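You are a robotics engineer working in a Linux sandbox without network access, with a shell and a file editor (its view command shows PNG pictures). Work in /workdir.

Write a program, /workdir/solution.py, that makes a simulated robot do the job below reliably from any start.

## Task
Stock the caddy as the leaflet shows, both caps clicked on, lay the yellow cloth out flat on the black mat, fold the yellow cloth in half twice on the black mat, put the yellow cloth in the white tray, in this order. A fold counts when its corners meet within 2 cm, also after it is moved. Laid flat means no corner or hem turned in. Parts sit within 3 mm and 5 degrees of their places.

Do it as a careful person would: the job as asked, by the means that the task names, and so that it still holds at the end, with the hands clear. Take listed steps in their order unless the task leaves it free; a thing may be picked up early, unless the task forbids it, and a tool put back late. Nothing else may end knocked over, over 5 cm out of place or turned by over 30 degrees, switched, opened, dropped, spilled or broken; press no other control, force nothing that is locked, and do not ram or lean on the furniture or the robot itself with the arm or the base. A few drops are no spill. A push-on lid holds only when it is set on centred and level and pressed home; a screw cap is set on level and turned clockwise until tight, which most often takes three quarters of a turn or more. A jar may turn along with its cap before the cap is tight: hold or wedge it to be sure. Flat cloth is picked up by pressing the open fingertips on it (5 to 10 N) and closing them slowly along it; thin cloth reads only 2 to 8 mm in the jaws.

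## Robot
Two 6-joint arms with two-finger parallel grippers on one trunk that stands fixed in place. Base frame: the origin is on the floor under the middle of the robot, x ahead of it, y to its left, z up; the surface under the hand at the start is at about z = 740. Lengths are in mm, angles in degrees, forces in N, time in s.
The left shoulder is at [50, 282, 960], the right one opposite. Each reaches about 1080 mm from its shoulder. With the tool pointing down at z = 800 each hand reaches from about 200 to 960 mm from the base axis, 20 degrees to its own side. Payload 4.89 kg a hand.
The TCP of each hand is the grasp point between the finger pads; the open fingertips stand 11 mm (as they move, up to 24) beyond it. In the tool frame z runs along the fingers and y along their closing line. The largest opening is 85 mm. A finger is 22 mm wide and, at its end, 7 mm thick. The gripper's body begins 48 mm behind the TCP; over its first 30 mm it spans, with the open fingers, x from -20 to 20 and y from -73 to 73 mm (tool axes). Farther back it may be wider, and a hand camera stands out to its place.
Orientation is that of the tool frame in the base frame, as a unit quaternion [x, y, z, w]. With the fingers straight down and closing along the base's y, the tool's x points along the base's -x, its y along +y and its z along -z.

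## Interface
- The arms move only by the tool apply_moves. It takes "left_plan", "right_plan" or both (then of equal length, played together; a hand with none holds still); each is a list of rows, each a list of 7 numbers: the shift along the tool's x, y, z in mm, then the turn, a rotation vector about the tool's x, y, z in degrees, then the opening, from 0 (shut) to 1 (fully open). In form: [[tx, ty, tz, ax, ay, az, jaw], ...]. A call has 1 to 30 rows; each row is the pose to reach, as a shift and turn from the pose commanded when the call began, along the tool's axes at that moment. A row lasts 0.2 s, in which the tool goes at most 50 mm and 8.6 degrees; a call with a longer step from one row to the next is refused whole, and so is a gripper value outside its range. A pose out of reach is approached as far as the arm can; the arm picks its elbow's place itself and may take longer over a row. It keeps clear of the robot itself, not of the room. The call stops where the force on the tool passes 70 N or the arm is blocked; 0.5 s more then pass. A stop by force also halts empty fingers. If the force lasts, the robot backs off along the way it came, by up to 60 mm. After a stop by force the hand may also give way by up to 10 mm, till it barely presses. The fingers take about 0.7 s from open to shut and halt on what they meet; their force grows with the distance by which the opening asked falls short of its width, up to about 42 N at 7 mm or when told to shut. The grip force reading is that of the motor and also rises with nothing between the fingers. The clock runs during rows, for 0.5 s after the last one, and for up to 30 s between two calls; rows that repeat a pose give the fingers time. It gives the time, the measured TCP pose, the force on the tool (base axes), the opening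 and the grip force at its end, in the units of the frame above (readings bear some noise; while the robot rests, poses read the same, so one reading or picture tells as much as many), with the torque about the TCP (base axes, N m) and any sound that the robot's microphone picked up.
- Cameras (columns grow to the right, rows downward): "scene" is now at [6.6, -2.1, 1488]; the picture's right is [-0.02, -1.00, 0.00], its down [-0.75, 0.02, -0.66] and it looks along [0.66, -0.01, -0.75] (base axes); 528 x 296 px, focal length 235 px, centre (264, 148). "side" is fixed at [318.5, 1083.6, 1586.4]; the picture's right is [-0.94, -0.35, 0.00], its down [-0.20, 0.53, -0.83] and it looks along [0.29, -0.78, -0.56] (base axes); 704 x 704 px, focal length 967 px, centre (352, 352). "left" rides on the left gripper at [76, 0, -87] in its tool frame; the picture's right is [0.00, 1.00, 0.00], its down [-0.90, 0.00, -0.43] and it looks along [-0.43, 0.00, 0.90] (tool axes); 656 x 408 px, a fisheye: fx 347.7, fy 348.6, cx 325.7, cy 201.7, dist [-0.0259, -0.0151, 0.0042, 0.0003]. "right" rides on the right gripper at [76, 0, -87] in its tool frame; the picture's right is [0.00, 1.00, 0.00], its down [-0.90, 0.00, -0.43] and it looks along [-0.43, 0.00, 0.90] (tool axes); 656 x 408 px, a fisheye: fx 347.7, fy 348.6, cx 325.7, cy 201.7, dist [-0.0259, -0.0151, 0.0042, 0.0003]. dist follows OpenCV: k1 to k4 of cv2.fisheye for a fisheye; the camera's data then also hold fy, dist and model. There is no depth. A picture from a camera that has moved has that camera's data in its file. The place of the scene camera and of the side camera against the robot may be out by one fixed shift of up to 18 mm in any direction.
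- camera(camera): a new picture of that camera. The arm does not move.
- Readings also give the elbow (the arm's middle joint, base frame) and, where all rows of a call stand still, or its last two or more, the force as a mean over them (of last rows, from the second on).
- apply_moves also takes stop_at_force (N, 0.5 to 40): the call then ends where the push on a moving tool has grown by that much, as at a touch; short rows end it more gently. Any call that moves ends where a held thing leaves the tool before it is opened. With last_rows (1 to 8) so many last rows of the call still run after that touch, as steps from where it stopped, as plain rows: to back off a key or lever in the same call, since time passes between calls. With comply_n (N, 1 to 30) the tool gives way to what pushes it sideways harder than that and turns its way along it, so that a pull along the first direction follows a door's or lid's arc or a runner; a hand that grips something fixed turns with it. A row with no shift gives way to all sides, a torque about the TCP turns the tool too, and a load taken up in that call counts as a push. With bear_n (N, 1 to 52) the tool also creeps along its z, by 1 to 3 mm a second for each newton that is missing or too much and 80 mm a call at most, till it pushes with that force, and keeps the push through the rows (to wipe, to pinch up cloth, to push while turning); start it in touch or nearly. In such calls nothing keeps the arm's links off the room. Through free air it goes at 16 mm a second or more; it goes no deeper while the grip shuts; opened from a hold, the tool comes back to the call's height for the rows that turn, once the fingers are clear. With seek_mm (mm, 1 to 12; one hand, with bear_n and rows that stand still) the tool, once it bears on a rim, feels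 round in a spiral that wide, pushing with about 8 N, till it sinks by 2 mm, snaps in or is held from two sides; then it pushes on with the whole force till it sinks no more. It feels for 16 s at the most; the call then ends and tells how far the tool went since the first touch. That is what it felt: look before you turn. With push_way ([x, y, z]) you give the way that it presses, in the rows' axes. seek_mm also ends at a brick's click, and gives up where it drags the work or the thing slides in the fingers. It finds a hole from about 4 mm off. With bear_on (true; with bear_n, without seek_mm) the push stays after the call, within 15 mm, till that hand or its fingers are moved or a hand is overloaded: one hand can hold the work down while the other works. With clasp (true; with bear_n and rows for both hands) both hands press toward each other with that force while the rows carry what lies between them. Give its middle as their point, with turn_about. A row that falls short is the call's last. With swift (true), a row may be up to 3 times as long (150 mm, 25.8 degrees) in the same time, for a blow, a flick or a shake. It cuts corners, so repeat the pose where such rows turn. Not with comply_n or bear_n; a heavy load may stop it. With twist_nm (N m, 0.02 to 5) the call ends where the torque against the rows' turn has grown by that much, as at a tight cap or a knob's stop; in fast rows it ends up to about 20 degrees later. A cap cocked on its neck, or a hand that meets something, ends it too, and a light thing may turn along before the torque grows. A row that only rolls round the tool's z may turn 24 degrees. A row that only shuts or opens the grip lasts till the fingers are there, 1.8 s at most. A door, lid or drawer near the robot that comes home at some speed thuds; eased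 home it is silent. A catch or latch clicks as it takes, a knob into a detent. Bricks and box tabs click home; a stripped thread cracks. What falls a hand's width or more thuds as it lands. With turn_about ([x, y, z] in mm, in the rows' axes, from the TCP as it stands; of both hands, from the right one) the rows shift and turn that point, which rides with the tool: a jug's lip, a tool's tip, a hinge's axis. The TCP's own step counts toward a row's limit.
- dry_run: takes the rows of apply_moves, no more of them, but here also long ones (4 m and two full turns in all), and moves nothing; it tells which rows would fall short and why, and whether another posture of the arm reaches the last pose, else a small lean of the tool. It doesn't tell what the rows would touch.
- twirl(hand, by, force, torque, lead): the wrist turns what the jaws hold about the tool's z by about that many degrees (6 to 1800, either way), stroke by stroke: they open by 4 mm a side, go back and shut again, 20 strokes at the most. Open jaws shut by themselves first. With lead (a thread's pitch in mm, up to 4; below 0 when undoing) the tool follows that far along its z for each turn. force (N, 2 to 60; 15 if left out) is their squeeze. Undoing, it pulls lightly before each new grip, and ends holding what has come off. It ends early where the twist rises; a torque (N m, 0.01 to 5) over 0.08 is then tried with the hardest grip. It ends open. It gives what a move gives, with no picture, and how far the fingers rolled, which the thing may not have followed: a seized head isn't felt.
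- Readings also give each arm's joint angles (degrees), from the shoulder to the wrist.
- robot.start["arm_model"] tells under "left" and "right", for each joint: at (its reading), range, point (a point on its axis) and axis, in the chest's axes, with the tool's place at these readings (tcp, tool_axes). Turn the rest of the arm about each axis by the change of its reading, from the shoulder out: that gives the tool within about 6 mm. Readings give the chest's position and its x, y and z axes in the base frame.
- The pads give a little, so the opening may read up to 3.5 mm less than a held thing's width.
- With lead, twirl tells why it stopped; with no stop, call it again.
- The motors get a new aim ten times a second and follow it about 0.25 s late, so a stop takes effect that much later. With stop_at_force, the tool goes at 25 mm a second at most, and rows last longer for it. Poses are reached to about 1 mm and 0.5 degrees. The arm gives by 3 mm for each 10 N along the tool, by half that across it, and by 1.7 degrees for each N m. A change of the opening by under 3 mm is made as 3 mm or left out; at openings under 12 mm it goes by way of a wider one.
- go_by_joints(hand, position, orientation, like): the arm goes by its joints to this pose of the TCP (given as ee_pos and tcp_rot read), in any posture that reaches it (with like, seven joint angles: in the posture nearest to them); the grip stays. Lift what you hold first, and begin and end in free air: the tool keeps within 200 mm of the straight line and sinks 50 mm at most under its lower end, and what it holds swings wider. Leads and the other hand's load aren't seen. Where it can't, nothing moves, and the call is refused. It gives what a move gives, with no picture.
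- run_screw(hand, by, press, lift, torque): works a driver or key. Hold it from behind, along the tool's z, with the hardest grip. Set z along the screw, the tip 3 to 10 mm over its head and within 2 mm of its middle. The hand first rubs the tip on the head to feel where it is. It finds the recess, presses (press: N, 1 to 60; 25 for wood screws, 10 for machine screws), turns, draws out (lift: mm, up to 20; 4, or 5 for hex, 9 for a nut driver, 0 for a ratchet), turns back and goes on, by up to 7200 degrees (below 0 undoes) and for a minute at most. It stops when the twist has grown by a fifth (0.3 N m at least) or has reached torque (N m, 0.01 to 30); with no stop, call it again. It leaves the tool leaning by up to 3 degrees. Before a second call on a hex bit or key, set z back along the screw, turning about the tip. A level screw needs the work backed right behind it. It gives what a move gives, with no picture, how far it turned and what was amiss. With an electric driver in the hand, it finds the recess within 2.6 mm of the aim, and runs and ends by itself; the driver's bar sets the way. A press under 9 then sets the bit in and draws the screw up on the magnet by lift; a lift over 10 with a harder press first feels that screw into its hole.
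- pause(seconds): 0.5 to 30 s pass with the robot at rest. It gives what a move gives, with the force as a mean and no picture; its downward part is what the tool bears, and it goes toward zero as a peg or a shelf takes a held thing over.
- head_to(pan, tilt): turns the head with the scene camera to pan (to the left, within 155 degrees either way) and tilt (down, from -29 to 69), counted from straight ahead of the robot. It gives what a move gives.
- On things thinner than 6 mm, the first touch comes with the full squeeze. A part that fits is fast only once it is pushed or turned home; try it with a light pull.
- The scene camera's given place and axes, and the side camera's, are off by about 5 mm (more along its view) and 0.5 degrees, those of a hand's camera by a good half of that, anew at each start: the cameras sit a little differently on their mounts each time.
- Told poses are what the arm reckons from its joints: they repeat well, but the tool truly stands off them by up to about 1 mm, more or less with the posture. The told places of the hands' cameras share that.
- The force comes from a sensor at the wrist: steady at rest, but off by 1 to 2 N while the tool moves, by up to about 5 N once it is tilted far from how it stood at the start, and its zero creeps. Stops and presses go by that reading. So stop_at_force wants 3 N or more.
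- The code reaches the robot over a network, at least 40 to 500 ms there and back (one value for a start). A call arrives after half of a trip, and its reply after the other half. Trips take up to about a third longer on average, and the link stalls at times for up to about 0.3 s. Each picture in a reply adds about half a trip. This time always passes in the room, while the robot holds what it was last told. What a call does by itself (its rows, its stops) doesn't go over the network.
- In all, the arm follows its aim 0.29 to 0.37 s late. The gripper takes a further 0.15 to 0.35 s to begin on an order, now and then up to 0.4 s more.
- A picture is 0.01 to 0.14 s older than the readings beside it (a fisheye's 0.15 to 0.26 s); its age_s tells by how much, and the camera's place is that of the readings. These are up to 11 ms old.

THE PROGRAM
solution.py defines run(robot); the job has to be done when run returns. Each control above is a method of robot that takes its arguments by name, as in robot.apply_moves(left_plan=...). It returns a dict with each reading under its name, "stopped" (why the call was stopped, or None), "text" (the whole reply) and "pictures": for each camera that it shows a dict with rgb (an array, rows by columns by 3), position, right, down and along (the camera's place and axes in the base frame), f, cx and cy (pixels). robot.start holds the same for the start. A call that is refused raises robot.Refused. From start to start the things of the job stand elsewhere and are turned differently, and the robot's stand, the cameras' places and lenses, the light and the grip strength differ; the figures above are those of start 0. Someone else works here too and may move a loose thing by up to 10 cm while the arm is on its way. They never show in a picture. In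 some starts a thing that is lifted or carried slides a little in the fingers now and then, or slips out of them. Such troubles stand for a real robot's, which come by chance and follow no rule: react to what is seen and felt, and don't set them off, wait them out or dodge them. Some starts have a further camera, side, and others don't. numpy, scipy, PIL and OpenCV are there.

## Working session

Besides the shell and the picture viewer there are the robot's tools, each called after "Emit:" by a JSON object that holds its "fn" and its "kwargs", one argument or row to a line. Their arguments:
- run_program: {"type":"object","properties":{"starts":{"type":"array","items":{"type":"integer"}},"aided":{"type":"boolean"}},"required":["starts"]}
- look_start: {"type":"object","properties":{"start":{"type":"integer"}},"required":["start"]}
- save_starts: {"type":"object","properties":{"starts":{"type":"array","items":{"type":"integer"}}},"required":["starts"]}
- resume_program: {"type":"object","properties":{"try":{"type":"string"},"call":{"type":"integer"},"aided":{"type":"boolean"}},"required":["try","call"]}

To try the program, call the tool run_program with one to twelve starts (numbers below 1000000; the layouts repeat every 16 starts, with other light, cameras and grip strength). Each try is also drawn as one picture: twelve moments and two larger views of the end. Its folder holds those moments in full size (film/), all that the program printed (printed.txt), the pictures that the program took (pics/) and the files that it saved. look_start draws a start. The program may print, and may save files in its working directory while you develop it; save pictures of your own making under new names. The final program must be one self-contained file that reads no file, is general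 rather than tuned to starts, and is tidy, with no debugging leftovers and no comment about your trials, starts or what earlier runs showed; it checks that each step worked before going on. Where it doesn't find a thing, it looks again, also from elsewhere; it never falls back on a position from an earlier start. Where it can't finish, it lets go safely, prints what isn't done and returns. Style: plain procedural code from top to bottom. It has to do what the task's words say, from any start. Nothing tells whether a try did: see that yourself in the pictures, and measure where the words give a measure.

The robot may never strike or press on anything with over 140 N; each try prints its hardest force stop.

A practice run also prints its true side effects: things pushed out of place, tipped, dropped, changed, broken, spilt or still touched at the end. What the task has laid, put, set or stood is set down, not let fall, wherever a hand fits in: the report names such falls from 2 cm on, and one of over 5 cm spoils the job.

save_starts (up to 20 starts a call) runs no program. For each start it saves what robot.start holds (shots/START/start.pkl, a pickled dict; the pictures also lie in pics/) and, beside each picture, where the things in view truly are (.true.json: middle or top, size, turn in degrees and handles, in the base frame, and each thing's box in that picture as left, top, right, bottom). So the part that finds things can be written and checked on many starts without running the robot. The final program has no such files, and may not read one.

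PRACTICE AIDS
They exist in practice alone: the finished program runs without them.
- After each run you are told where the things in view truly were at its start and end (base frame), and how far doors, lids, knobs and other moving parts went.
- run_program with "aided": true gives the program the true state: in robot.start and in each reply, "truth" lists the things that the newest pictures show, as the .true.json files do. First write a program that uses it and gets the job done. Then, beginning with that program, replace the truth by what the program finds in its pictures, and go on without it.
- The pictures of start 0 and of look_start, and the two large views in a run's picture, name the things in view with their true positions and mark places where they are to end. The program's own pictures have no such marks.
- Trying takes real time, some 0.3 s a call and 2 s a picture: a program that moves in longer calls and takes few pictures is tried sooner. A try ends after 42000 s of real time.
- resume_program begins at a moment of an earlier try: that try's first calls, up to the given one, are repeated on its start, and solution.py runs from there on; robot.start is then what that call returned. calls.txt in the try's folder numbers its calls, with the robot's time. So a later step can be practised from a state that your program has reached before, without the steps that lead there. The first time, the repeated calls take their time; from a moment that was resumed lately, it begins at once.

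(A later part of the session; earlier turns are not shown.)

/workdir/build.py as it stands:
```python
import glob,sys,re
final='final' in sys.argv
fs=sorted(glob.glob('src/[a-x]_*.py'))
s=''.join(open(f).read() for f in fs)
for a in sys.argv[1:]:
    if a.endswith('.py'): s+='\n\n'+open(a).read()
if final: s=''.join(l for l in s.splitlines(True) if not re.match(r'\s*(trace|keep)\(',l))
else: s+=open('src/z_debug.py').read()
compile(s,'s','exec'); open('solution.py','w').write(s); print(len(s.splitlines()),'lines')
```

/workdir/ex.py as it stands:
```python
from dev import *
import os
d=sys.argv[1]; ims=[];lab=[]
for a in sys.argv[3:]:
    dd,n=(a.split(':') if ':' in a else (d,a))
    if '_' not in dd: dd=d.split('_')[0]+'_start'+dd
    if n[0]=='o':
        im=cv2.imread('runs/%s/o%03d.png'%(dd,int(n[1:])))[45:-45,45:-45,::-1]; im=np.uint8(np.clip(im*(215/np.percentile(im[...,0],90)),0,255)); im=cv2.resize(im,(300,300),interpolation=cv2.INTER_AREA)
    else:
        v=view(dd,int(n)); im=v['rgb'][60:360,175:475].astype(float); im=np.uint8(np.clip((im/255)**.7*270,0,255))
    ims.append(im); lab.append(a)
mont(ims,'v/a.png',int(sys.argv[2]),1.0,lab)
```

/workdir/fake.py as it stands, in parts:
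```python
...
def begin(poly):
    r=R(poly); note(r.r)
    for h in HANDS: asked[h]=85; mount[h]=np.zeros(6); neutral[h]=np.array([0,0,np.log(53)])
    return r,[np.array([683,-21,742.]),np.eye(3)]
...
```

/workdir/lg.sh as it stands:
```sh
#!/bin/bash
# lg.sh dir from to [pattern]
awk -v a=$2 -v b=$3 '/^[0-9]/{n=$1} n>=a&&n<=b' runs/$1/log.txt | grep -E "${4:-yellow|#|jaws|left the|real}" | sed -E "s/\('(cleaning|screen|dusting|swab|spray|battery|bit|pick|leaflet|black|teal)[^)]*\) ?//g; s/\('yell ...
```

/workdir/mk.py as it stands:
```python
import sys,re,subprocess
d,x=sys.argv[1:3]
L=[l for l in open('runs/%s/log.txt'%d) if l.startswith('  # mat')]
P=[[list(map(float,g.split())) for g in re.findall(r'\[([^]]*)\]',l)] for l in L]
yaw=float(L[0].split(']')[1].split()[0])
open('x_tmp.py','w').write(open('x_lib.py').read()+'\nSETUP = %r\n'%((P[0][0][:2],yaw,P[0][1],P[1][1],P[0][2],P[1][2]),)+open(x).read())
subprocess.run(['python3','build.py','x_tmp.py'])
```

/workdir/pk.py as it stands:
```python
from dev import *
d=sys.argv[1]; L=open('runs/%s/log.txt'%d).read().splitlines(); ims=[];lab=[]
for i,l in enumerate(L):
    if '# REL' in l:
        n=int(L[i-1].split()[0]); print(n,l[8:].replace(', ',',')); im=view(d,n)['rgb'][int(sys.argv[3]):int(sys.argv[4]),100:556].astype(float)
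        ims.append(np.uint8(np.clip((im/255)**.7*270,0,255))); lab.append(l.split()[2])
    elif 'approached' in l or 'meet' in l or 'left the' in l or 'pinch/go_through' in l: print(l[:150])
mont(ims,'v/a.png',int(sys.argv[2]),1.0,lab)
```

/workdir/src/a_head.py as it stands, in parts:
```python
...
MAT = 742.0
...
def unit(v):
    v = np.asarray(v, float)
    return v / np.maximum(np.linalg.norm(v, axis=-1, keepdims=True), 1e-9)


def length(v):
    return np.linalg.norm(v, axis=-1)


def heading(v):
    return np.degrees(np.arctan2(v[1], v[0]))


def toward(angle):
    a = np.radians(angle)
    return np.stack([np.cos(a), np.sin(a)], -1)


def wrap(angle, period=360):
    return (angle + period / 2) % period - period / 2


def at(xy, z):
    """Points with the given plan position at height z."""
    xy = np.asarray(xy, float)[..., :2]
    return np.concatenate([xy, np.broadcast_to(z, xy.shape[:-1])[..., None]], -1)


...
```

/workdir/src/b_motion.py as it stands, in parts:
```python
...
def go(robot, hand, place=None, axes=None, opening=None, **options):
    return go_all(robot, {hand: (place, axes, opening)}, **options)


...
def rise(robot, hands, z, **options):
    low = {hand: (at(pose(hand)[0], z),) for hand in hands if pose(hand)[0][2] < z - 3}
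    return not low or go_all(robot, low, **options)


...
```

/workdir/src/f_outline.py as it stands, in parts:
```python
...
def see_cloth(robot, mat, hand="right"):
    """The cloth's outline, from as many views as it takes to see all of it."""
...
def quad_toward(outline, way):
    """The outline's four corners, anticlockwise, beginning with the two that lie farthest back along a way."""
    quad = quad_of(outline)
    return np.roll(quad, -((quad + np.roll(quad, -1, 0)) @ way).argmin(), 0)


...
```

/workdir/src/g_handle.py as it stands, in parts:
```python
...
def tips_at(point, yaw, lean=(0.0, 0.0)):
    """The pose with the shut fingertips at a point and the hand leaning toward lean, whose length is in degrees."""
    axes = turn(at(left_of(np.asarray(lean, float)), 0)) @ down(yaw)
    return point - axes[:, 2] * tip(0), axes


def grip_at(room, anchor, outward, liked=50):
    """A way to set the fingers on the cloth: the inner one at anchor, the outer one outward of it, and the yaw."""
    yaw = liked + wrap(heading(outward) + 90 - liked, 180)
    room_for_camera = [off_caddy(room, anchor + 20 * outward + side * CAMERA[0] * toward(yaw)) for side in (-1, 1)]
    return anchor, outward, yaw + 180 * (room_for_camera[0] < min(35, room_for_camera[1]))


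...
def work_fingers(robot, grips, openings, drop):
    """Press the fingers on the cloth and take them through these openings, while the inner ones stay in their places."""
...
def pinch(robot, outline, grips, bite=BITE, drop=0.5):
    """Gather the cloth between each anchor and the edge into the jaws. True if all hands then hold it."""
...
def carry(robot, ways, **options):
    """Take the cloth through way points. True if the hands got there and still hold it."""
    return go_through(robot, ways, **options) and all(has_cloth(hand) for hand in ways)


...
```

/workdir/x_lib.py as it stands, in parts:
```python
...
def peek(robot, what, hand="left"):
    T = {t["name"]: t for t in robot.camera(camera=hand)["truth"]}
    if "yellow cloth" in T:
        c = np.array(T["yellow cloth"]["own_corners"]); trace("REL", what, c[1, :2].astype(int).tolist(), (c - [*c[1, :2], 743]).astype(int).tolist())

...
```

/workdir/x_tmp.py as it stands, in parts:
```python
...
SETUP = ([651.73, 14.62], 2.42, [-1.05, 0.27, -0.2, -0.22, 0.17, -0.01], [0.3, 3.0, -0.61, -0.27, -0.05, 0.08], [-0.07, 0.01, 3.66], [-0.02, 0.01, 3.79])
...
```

```bash
cd /workdir; cat > e.sh <<'E'
#!/bin/bash
d=${1:-$(ls runs | tail -1)}
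./lg.sh $d 0 999 'yellow|folded|left the|approached|meet|pinch/go_through' | sed -E "s/\('white tray[^)]*\) ?//" | cut -c1-130; python3 ex.py $d ${2:-6} $(grep CAM runs/$d/log.txt | grep -v -E 'survey|scene|side|see_cloth|find_|genexpr' | cut -d' ' -f1) $(ls runs/$d | grep '^o' | tail -1 | cut -c1-4)
E
./e.sh
```

```text
1 CAM scene begin [[486,87,757],[527,-176,759],[815,-156,743],[775,127,743]],0.96,759.0)
12 pinch/go_through 3 t206 3s l [531,74,776] F[0,-1,1] w2.7 g11 r [742,92,774] F[-1,0,1] w2.7 g6  
13 CAM left first_fold/pinch [[498,69,772],[527,-176,759],[815,-156,743],[769,106,750]],0.89,774.0) 
16 CAM left first_fold/turn_over [[529,-169,772],[528,-176,759],[815,-157,743],[804,-117,756]],0.48,775.0) 
20 CAM left first_fold/turn_over [[524,-186,750],[523,-181,751],[816,-157,743],[813,-149,761]],0.49,765.0)
27 CAM left first_fold/iron [[525,-188,746],[523,-182,750],[816,-156,743],[814,-161,753]],0.49,764.0)
  # folded? 1 [-3.89 -1.83  1.    6.98] 10.50 14.60
38 CAM left pinch/<genexpr> [[525,-188,746],[523,-182,750],[816,-156,743],[814,-161,753]],0.49,762.0)
41 pinch/go_through 3 t252 4s l [774,-50,776] F[0,0,0] w4.1 g11  
42 CAM left second_fold/pinch [[526,-189,748],[524,-181,752],[817,-142,743],[817,-152,753]],0.47,773.0)
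46 CAM right pinch/<genexpr> [[526,-189,748],[525,-182,752],[816,-132,743],[816,-144,752]],0.46,775.0)
49 pinch/go_through 3 t267 6s r [780,-126,776] F[0,1,0] w7.1 g27  
50 CAM right second_fold/pinch [[528,-190,748],[527,-183,752],[781,-133,752],[783,-151,754]],0.44,774.0)
52 CAM left second_fold/turn_over [[527,-192,745],[525,-185,745],[550,-160,754],[552,-178,753]],0.24,775.0)
56 CAM left second_fold/turn_over [[525,-192,744],[524,-186,745],[538,-169,765],[530,-186,768]],0.25,771.0)
66 CAM right second_fold/iron [[524,-191,743],[524,-186,743],[533,-171,767],[516,-181,768]],0.26,768.0)
72 CAM right second_fold/iron [[525,-193,743],[524,-186,743],[516,-178,762],[510,-184,760]],0.26,767.0)
  # folded? 2 [-2.71 -1.64  0.93  6.15] 8.46 9.50
86 pinch/go_through 3 t329 5s r [611,-102,777] F[0,1,0] w5.3 g21  
87 CAM right put_away/pinch [[526,-204,743],[525,-197,743],[519,-192,761],[512,-197,761]],0.23,778.0)
89 CAM right put_away [[520,-285,746],[527,-285,746],[524,-296,762],[530,-276,763]],0.23,784.0)
93 CAM right put_away [[521,-287,745],[528,-286,745],[524,-297,762],[531,-277,763]],0.25,771.0)
  # folded? 2 [-5.49 -3.95 -3.2  -0.28] 5.64 6.36
```

View /workdir/v/a.png

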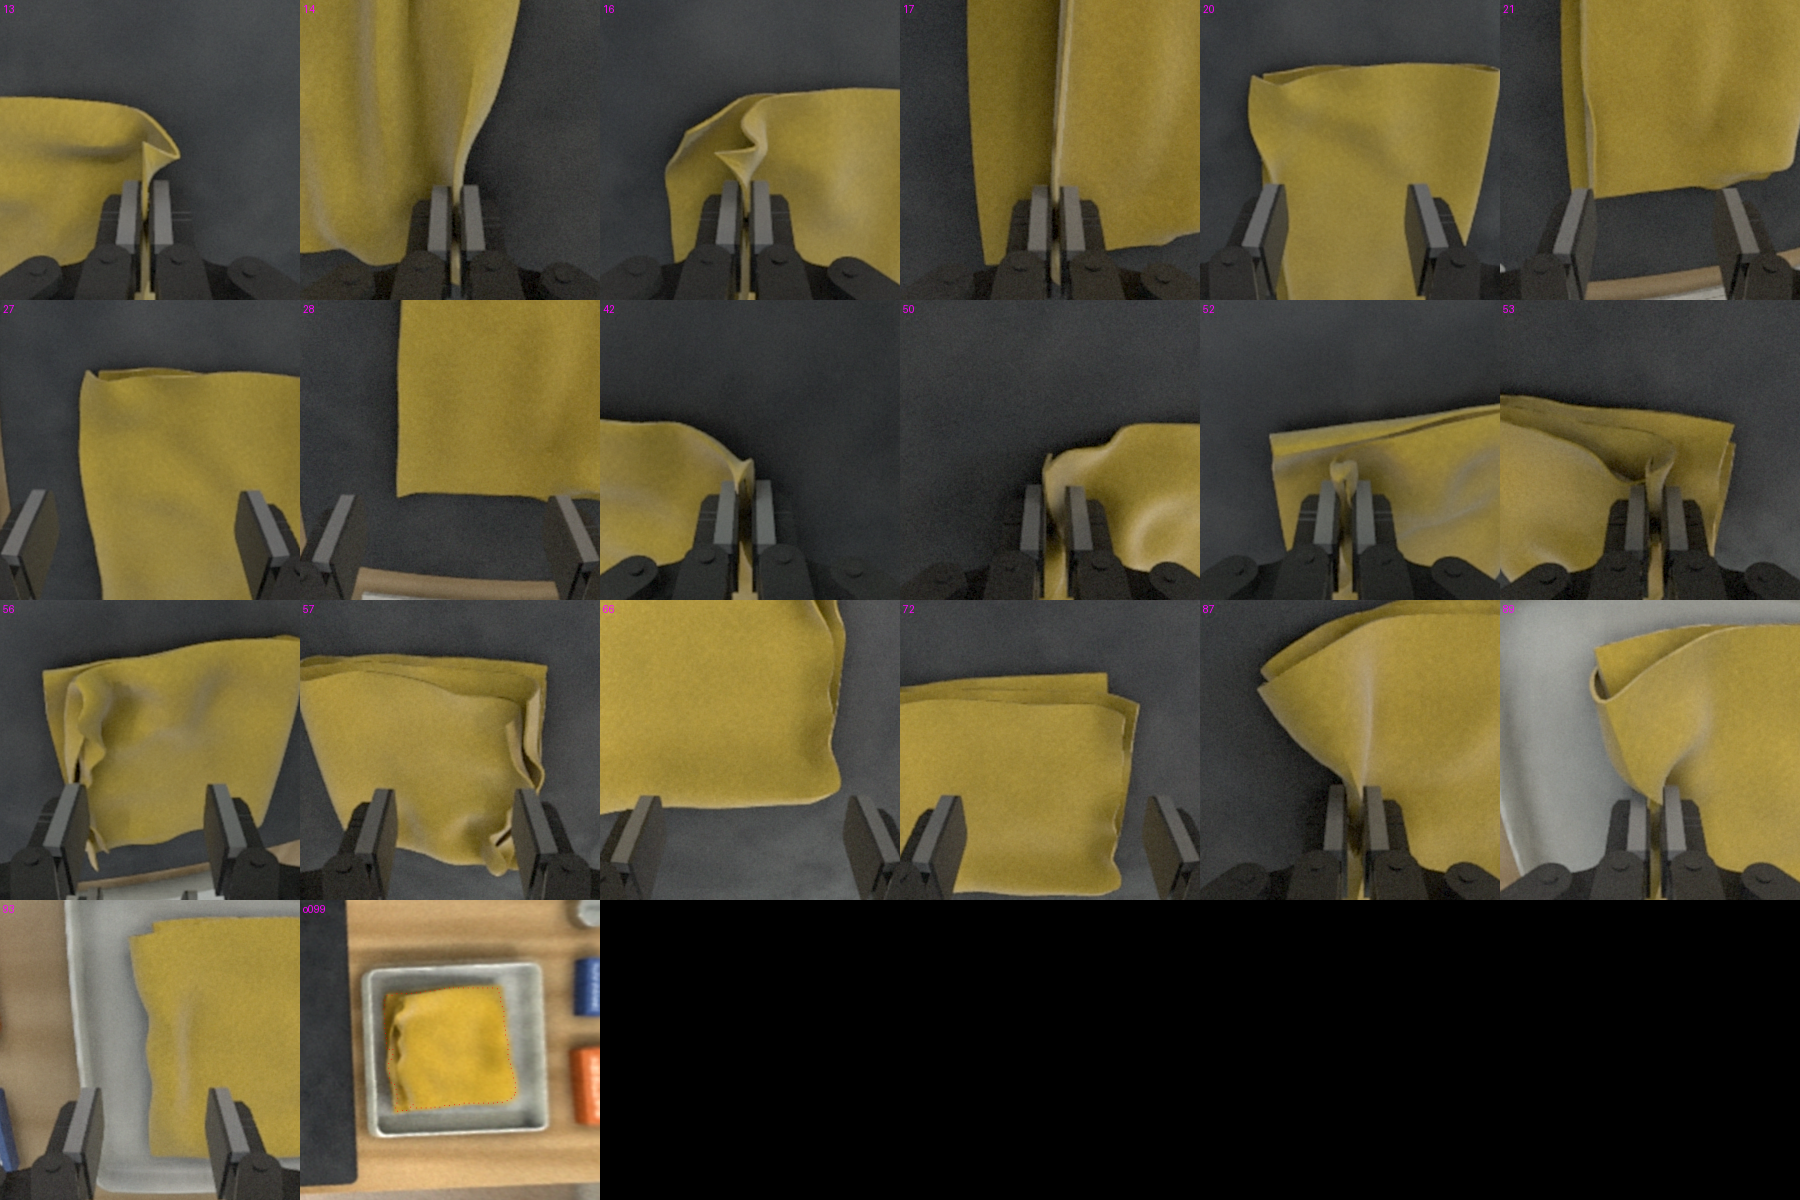

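```bash
cd /workdir && cat > x_e1.py <<'E'
def run(robot):
    room = begin(robot, *SETUP); mat = room["mat"]
    outline = see_cloth(robot, mat)
    tray = room["tray"]
    quad = quad_toward(outline, -room["mat"][1][:2, 0])
    outward, bite = unit(quad[1] - quad[3]), 46
    anchor, _, yaw = grip = grip_at(room, quad[1] - bite * outward, outward, 135)
    pinch(robot, outline, {"right": grip}, bite, 3)
    peek(robot, "pinched", "right")
    middle, goal = quad.mean(0), tray[0][:2]
    way = toward(heading(tray[1][:, 0]) - 135)
    swing_by = wrap(heading(way) - heading(outward) + 180) - 180
    path = []; ahead = length(anchor - middle)
    for share in np.linspace(0, 1, 7):
        centre = middle + share * (goal - 260 * way - middle)
        path.append(tips_at(at(centre + ahead * toward(heading(outward) + share * swing_by), MAT + 12), yaw + share * swing_by))
    carry(robot, {"right": path}, step=20, ease=2)
    peek(robot, "turned", "right")
    for far, z in ((-165, 50), (-60, 50), (0, 42), (ahead + 5, 14)):
        carry(robot, {"right": [tips_at(at(goal + far * way, MAT + z), yaw + swing_by)]}, step=20, ease=2); peek(robot, int(far), "right")
    work_fingers(robot, {"right": (goal + (ahead + 5) * way, way, yaw + swing_by)}, [0, 20, 30, 40, 40], -1.3); rise(robot, ["right"], 850, step=15); peek(robot, "off", "right")
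    go(robot, "right", at(goal, 950)); peek(robot, "above", "right")
E
python3 mk.py 026_start138 x_e1.py
```

```text
1675 lines
```

Emit:
{"fn": "resume_program", "kwargs": {
  "try": "036_start138",
  "call": 163,
  "aided": true
}}

```text
start 138: the program ran to its end; ended at 321 s after 29 calls; force stops 0; side effects: none; picture: runs/042_start138/film.png
truly, at the start (base frame, mm): cleaning caddy middle [627.0, 406.0, 756.0], turned -164.0 degrees; screen spray middle [761.0, 353.0, 792.0], turned 1.0 degrees; dusting brush middle [484.0, 330.0, 787.0], turned -70.0 degrees; swab tube middle [700.0, 296.0, 773.0], turned 176.0 degrees; spray cap middle [567.0, 301.0, 754.0], turned 152.0 degrees; swab tube top middle [476.0, 413.0, 750.0], turned 157.0 degrees; yellow cloth middle [932.0, -305.0, 765.0], its own corners [[919.0, -321.0, 742.0], [1030.0, -302.0, 742.0], [907.0, -366.0, 741.0], [839.0, -339.0, 741.0]], 19% lying open; black mat top [652.0, 14.0, 742.0], turned -88.0 degrees; white tray top [597.0, -354.0, 744.0], turned -88.0 degrees; white tray middle [597.0, -354.0, 752.0], turned -88.0 degrees; bit packet middle [675.0, -531.0, 748.0], turned -2.0 degrees; pick tin middle [770.0, -527.0, 748.0], turned -88.0 degrees; battery packet middle [555.0, -536.0, 748.0], turned 5.0 degrees; leaflet middle [1001.0, 31.0, 873.0], turned -86.0 degrees
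truly, at the end (base frame, mm): cleaning caddy middle [627.0, 406.0, 756.0], turned -164.0 degrees; screen spray middle [761.0, 353.0, 792.0], turned 1.0 degrees; dusting brush middle [484.0, 330.0, 787.0], turned -70.0 degrees; swab tube middle [700.0, 296.0, 773.0], turned 176.0 degrees; spray cap middle [567.0, 301.0, 754.0], turned 152.0 degrees; swab tube top middle [476.0, 413.0, 750.0], turned 157.0 degrees; yellow cloth middle [579.0, -335.0, 750.0], its own corners [[599.0, -251.0, 780.0], [595.0, -251.0, 777.0], [631.0, -260.0, 757.0], [638.0, -263.0, 749.0]], 28% lying open; black mat top [652.0, 14.0, 742.0], turned -88.0 degrees; white tray top [597.0, -354.0, 744.0], turned -88.0 degrees; white tray middle [597.0, -354.0, 752.0], turned -88.0 degrees; battery packet middle [555.0, -536.0, 748.0], turned 5.0 degrees; bit packet middle [675.0, -531.0, 748.0], turned -2.0 degrees; pick tin middle [770.0, -527.0, 748.0], turned -88.0 degrees; teal kit box inner wall middle [655.0, -656.0, 741.0], turned to -0.0 degrees (shut 90.0, open 0.0); teal kit box wall top middle [656.0, -684.0, 741.0], turned to -0.0 degrees (shut 90.0, open 0.0); teal kit box front wall middle [657.0, -714.0, 741.0], turned to -0.0 degrees (shut 90.0, open 0.0)
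truly, parts that move: teal kit box inner wall turns from 90 (shut) to 0 (open) degrees: -0 at the start, -0 to -0 on the way, -0 at the end; teal kit box wall top turns from 90 (shut) to 0 (open) degrees: -0 at the start, -0 to -0 on the way, -0 at the end; teal kit box front wall turns from 90 (shut) to 0 (open) degrees: -0 at the start, -0 to -0 on the way, -0 at the end; teal kit box right front ear turns from 90 (shut) to 0 (open) degrees: -0 at the start, -0 to -0 on the way, -0 at the end
```

```bash
cd /workdir; d=$(ls runs | tail -1); python3 pk.py $d 4 20 290
```

```text
11 pinch/go_through 3 t299 7s r [621.1, -56.0, 777.6] F[0, 0, 0] w4.1 g40  
13 pinched [522,-180] [[-1,-2,1],[0,0,0],[-1,-5,13],[-9,2,5]]
15 turned [610,-89] [[0,3,4],[0,0,2],[44,11,11],[51,18,3]]
17 -165 [634,-86] [[1,4,5],[0,0,3],[45,-4,12],[54,0,3]]
19 -60 [653,-141] [[3,3,5],[0,0,3],[38,-24,9],[47,-25,2]]
21 0 [633,-191] [[4,3,1],[0,0,0],[37,-24,27],[43,-29,18]]
23 64 [595,-250] [[6,1,37],[0,0,36],[36,-9,16],[43,-12,7]]
27 off [595,-251] [[4,0,37],[0,0,34],[36,-9,14],[43,-12,6]]
29 above [595,-251] [[4,0,37],[0,0,34],[36,-9,14],[43,-12,6]]
```

View /workdir/v/a.png

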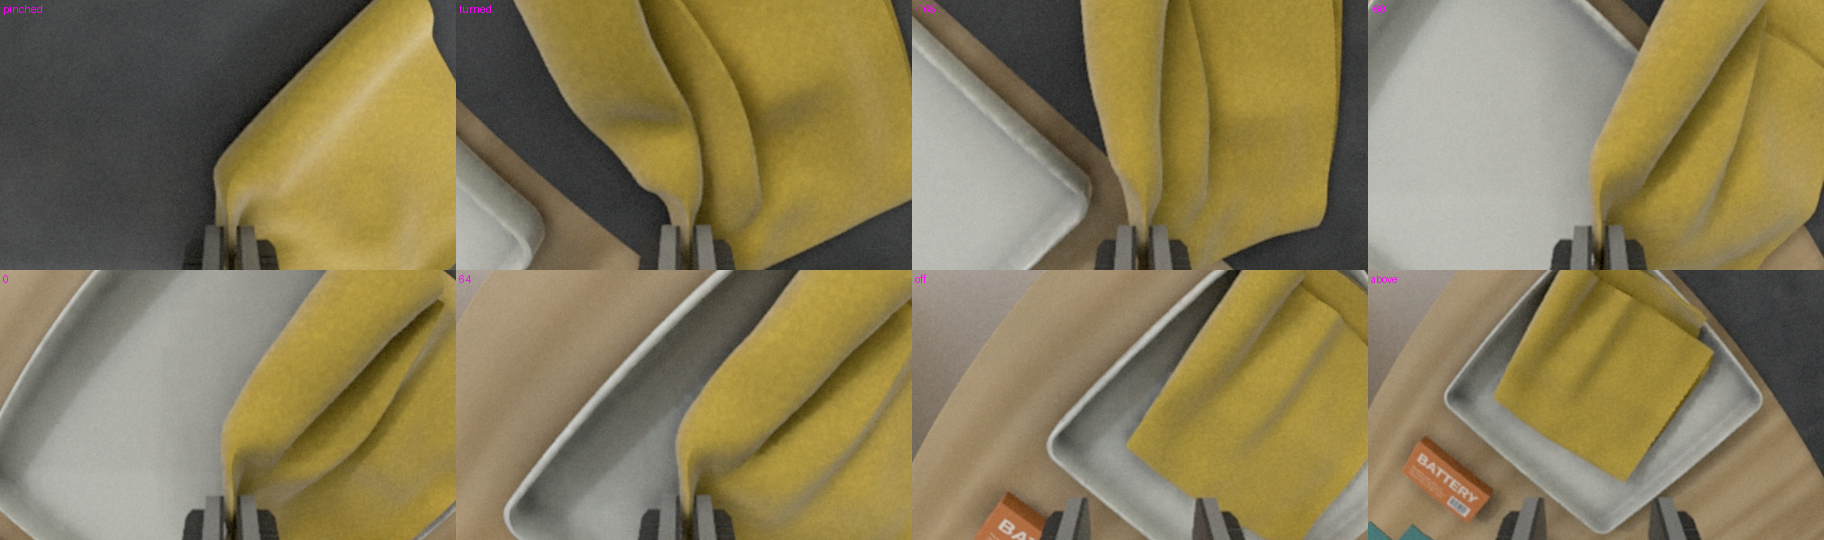

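```bash
cd /workdir && ls -la . src && wc -l src/*.py && cat build.py mk.py
```

```text
.:
total 292
drwxr-xr-x  10 agent agent  4096 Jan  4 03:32 .
drwxr-xr-x  22 root  root   4096 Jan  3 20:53 ..
-rw-r--r--   1 agent agent  1286 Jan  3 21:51 M17.pkl
-rw-r--r--   1 agent agent   418 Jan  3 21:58 build.py
-rw-r--r--   1 agent agent   297 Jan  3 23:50 crop.py
-rw-r--r--   1 agent agent  1633 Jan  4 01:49 dev.py
-rwxr-xr-x   1 agent agent   343 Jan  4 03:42 e.sh
-rw-r--r--   1 agent agent   605 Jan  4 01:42 ex.py
-rw-r--r--   1 agent agent  3038 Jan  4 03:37 fake.py
-rw-r--r--   1 agent agent  2301 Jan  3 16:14 kin.py
-rwxr-xr-x   1 agent agent   323 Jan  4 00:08 lg.sh
-rw-r--r--   1 agent agent  5723 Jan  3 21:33 lib0.py
-rw-r--r--   1 agent agent  1013 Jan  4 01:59 lst.py
-rw-r--r--   1 agent agent   184 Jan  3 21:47 m0.npy
-rw-r--r--   1 agent agent   421 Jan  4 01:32 mk.py
-rw-r--r--   1 agent agent   777 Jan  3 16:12 mont.py
-rw-r--r--   1 agent agent   416 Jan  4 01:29 om.py
drwxr-xr-x   2 agent agent  4096 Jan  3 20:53 pics
-rw-r--r--   1 agent agent   524 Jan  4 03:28 pk.py
-rw-r--r--   1 agent agent   897 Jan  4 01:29 pst.py
drwxr-xr-x 103 agent agent  4096 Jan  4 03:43 runs
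-rwxr-xr-x   1 agent agent   562 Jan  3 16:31 sh.sh
drwxr-xr-x  18 agent agent  4096 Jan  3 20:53 shots
-rw-r--r--   1 agent agent 80065 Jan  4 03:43 solution.py
drwxr-xr-x   2 agent agent  4096 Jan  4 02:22 src
drwxr-xr-x   2 agent agent  4096 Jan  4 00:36 src_old1
drwxr-xr-x   2 agent agent  4096 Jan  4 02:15 src_old2
drwxr-xr-x   3 agent agent  4096 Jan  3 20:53 start0
-rw-r--r--   1 agent agent  1201 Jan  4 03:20 summ.py
-rw-r--r--   1 agent agent   461 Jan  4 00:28 sv.py
-rw-r--r--   1 agent agent   307 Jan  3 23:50 t1.py
-rw-r--r--   1 agent agent  1039 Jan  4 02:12 t10.py
-rw-r--r--   1 agent agent   757 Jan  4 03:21 t11.py
-rw-r--r--   1 agent agent  1321 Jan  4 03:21 t12.py
-rw-r--r--   1 agent agent  2830 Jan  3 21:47 t2.py
-rw-r--r--   1 agent agent   839 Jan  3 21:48 t3.py
-rw-r--r--   1 agent agent   861 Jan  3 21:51 t4.py
-rw-r--r--   1 agent agent  1534 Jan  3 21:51 t5.py
-rw-r--r--   1 agent agent  2321 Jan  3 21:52 t6.py
-rw-r--r--   1 agent agent  1196 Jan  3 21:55 t7.py
-rw-r--r--   1 agent agent   434 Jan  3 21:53 t8.py
-rw-r--r--   1 agent agent   664 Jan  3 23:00 t9.py
-rw-r--r--   1 agent agent   886 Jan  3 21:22 top.py
-rw-r--r--   1 agent agent   340 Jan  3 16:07 tr.py
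drwxr-xr-x   2 agent agent  4096 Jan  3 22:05 v
-rw-r--r--   1 agent agent   362 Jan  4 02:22 x_cloth.py
-rw-r--r--   1 agent agent   441 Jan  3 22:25 x_drop.py
-rw-r--r--   1 agent agent  1376 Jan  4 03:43 x_e1.py
-rw-r--r--   1 agent agent  1625 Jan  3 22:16 x_flip.py
-rw-r--r--   1 agent agent  1665 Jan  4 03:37 x_lib.py
-rw-r--r--   1 agent agent  2594 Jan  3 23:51 x_mid.py
-rw-r--r--   1 agent agent  2131 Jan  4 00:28 x_p2.py
-rw-r--r--   1 agent agent  3196 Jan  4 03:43 x_tmp.py

src:
total 104
drwxr-xr-x  2 agent agent  4096 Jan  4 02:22 .
drwxr-xr-x 10 agent agent  4096 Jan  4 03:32 ..
-rw-r--r--  1 agent agent  3132 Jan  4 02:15 a_head.py
-rw-r--r--  1 agent agent  3111 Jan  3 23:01 b_motion.py
-rw-r--r--  1 agent agent 12271 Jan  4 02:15 c_vision.py
-rw-r--r--  1 agent agent  8351 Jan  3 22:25 d_parts.py
-rw-r--r--  1 agent agent 17023 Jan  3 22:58 e_caddy.py
-rw-r--r--  1 agent agent  7517 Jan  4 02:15 f_outline.py
-rw-r--r--  1 agent agent  6304 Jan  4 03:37 g_handle.py
-rw-r--r--  1 agent agent  9622 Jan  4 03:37 h_spread.py
-rw-r--r--  1 agent agent  5804 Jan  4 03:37 i_fold.py
-rw-r--r--  1 agent agent   474 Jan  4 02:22 x_main.py
-rw-r--r--  1 agent agent  3258 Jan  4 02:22 z_debug.py
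  100 src/a_head.py
   79 src/b_motion.py
  274 src/c_vision.py
  152 src/d_parts.py
  348 src/e_caddy.py
  158 src/f_outline.py
  134 src/g_handle.py
  191 src/h_spread.py
  113 src/i_fold.py
   17 src/x_main.py
   54 src/z_debug.py
 1620 total
import glob,sys,re
final='final' in sys.argv
fs=sorted(glob.glob('src/[a-x]_*.py'))
s=''.join(open(f).read() for f in fs)
for a in sys.argv[1:]:
    if a.endswith('.py'): s+='\n\n'+open(a).read()
if final: s=''.join(l for l in s.splitlines(True) if not re.match(r'\s*(trace|keep)\(',l))
else: s+=open('src/z_debug.py').read()
compile(s,'s','exec'); open('solution.py','w').write(s); print(len(s.splitlines()),'lines')
import sys,re,subprocess
d,x=sys.argv[1:3]
L=[l for l in open('runs/%s/log.txt'%d) if l.startswith('  # mat')]
P=[[list(map(float,g.split())) for g in re.findall(r'\[([^]]*)\]',l)] for l in L]
yaw=float(L[0].split(']')[1].split()[0])
open('x_tmp.py','w').write(open('x_lib.py').read()+'\nSETUP = %r\n'%((P[0][0][:2],yaw,P[0][1],P[1][1],P[0][2],P[1][2]),)+open(x).read())
subprocess.run(['python3','build.py','x_tmp.py'])
```

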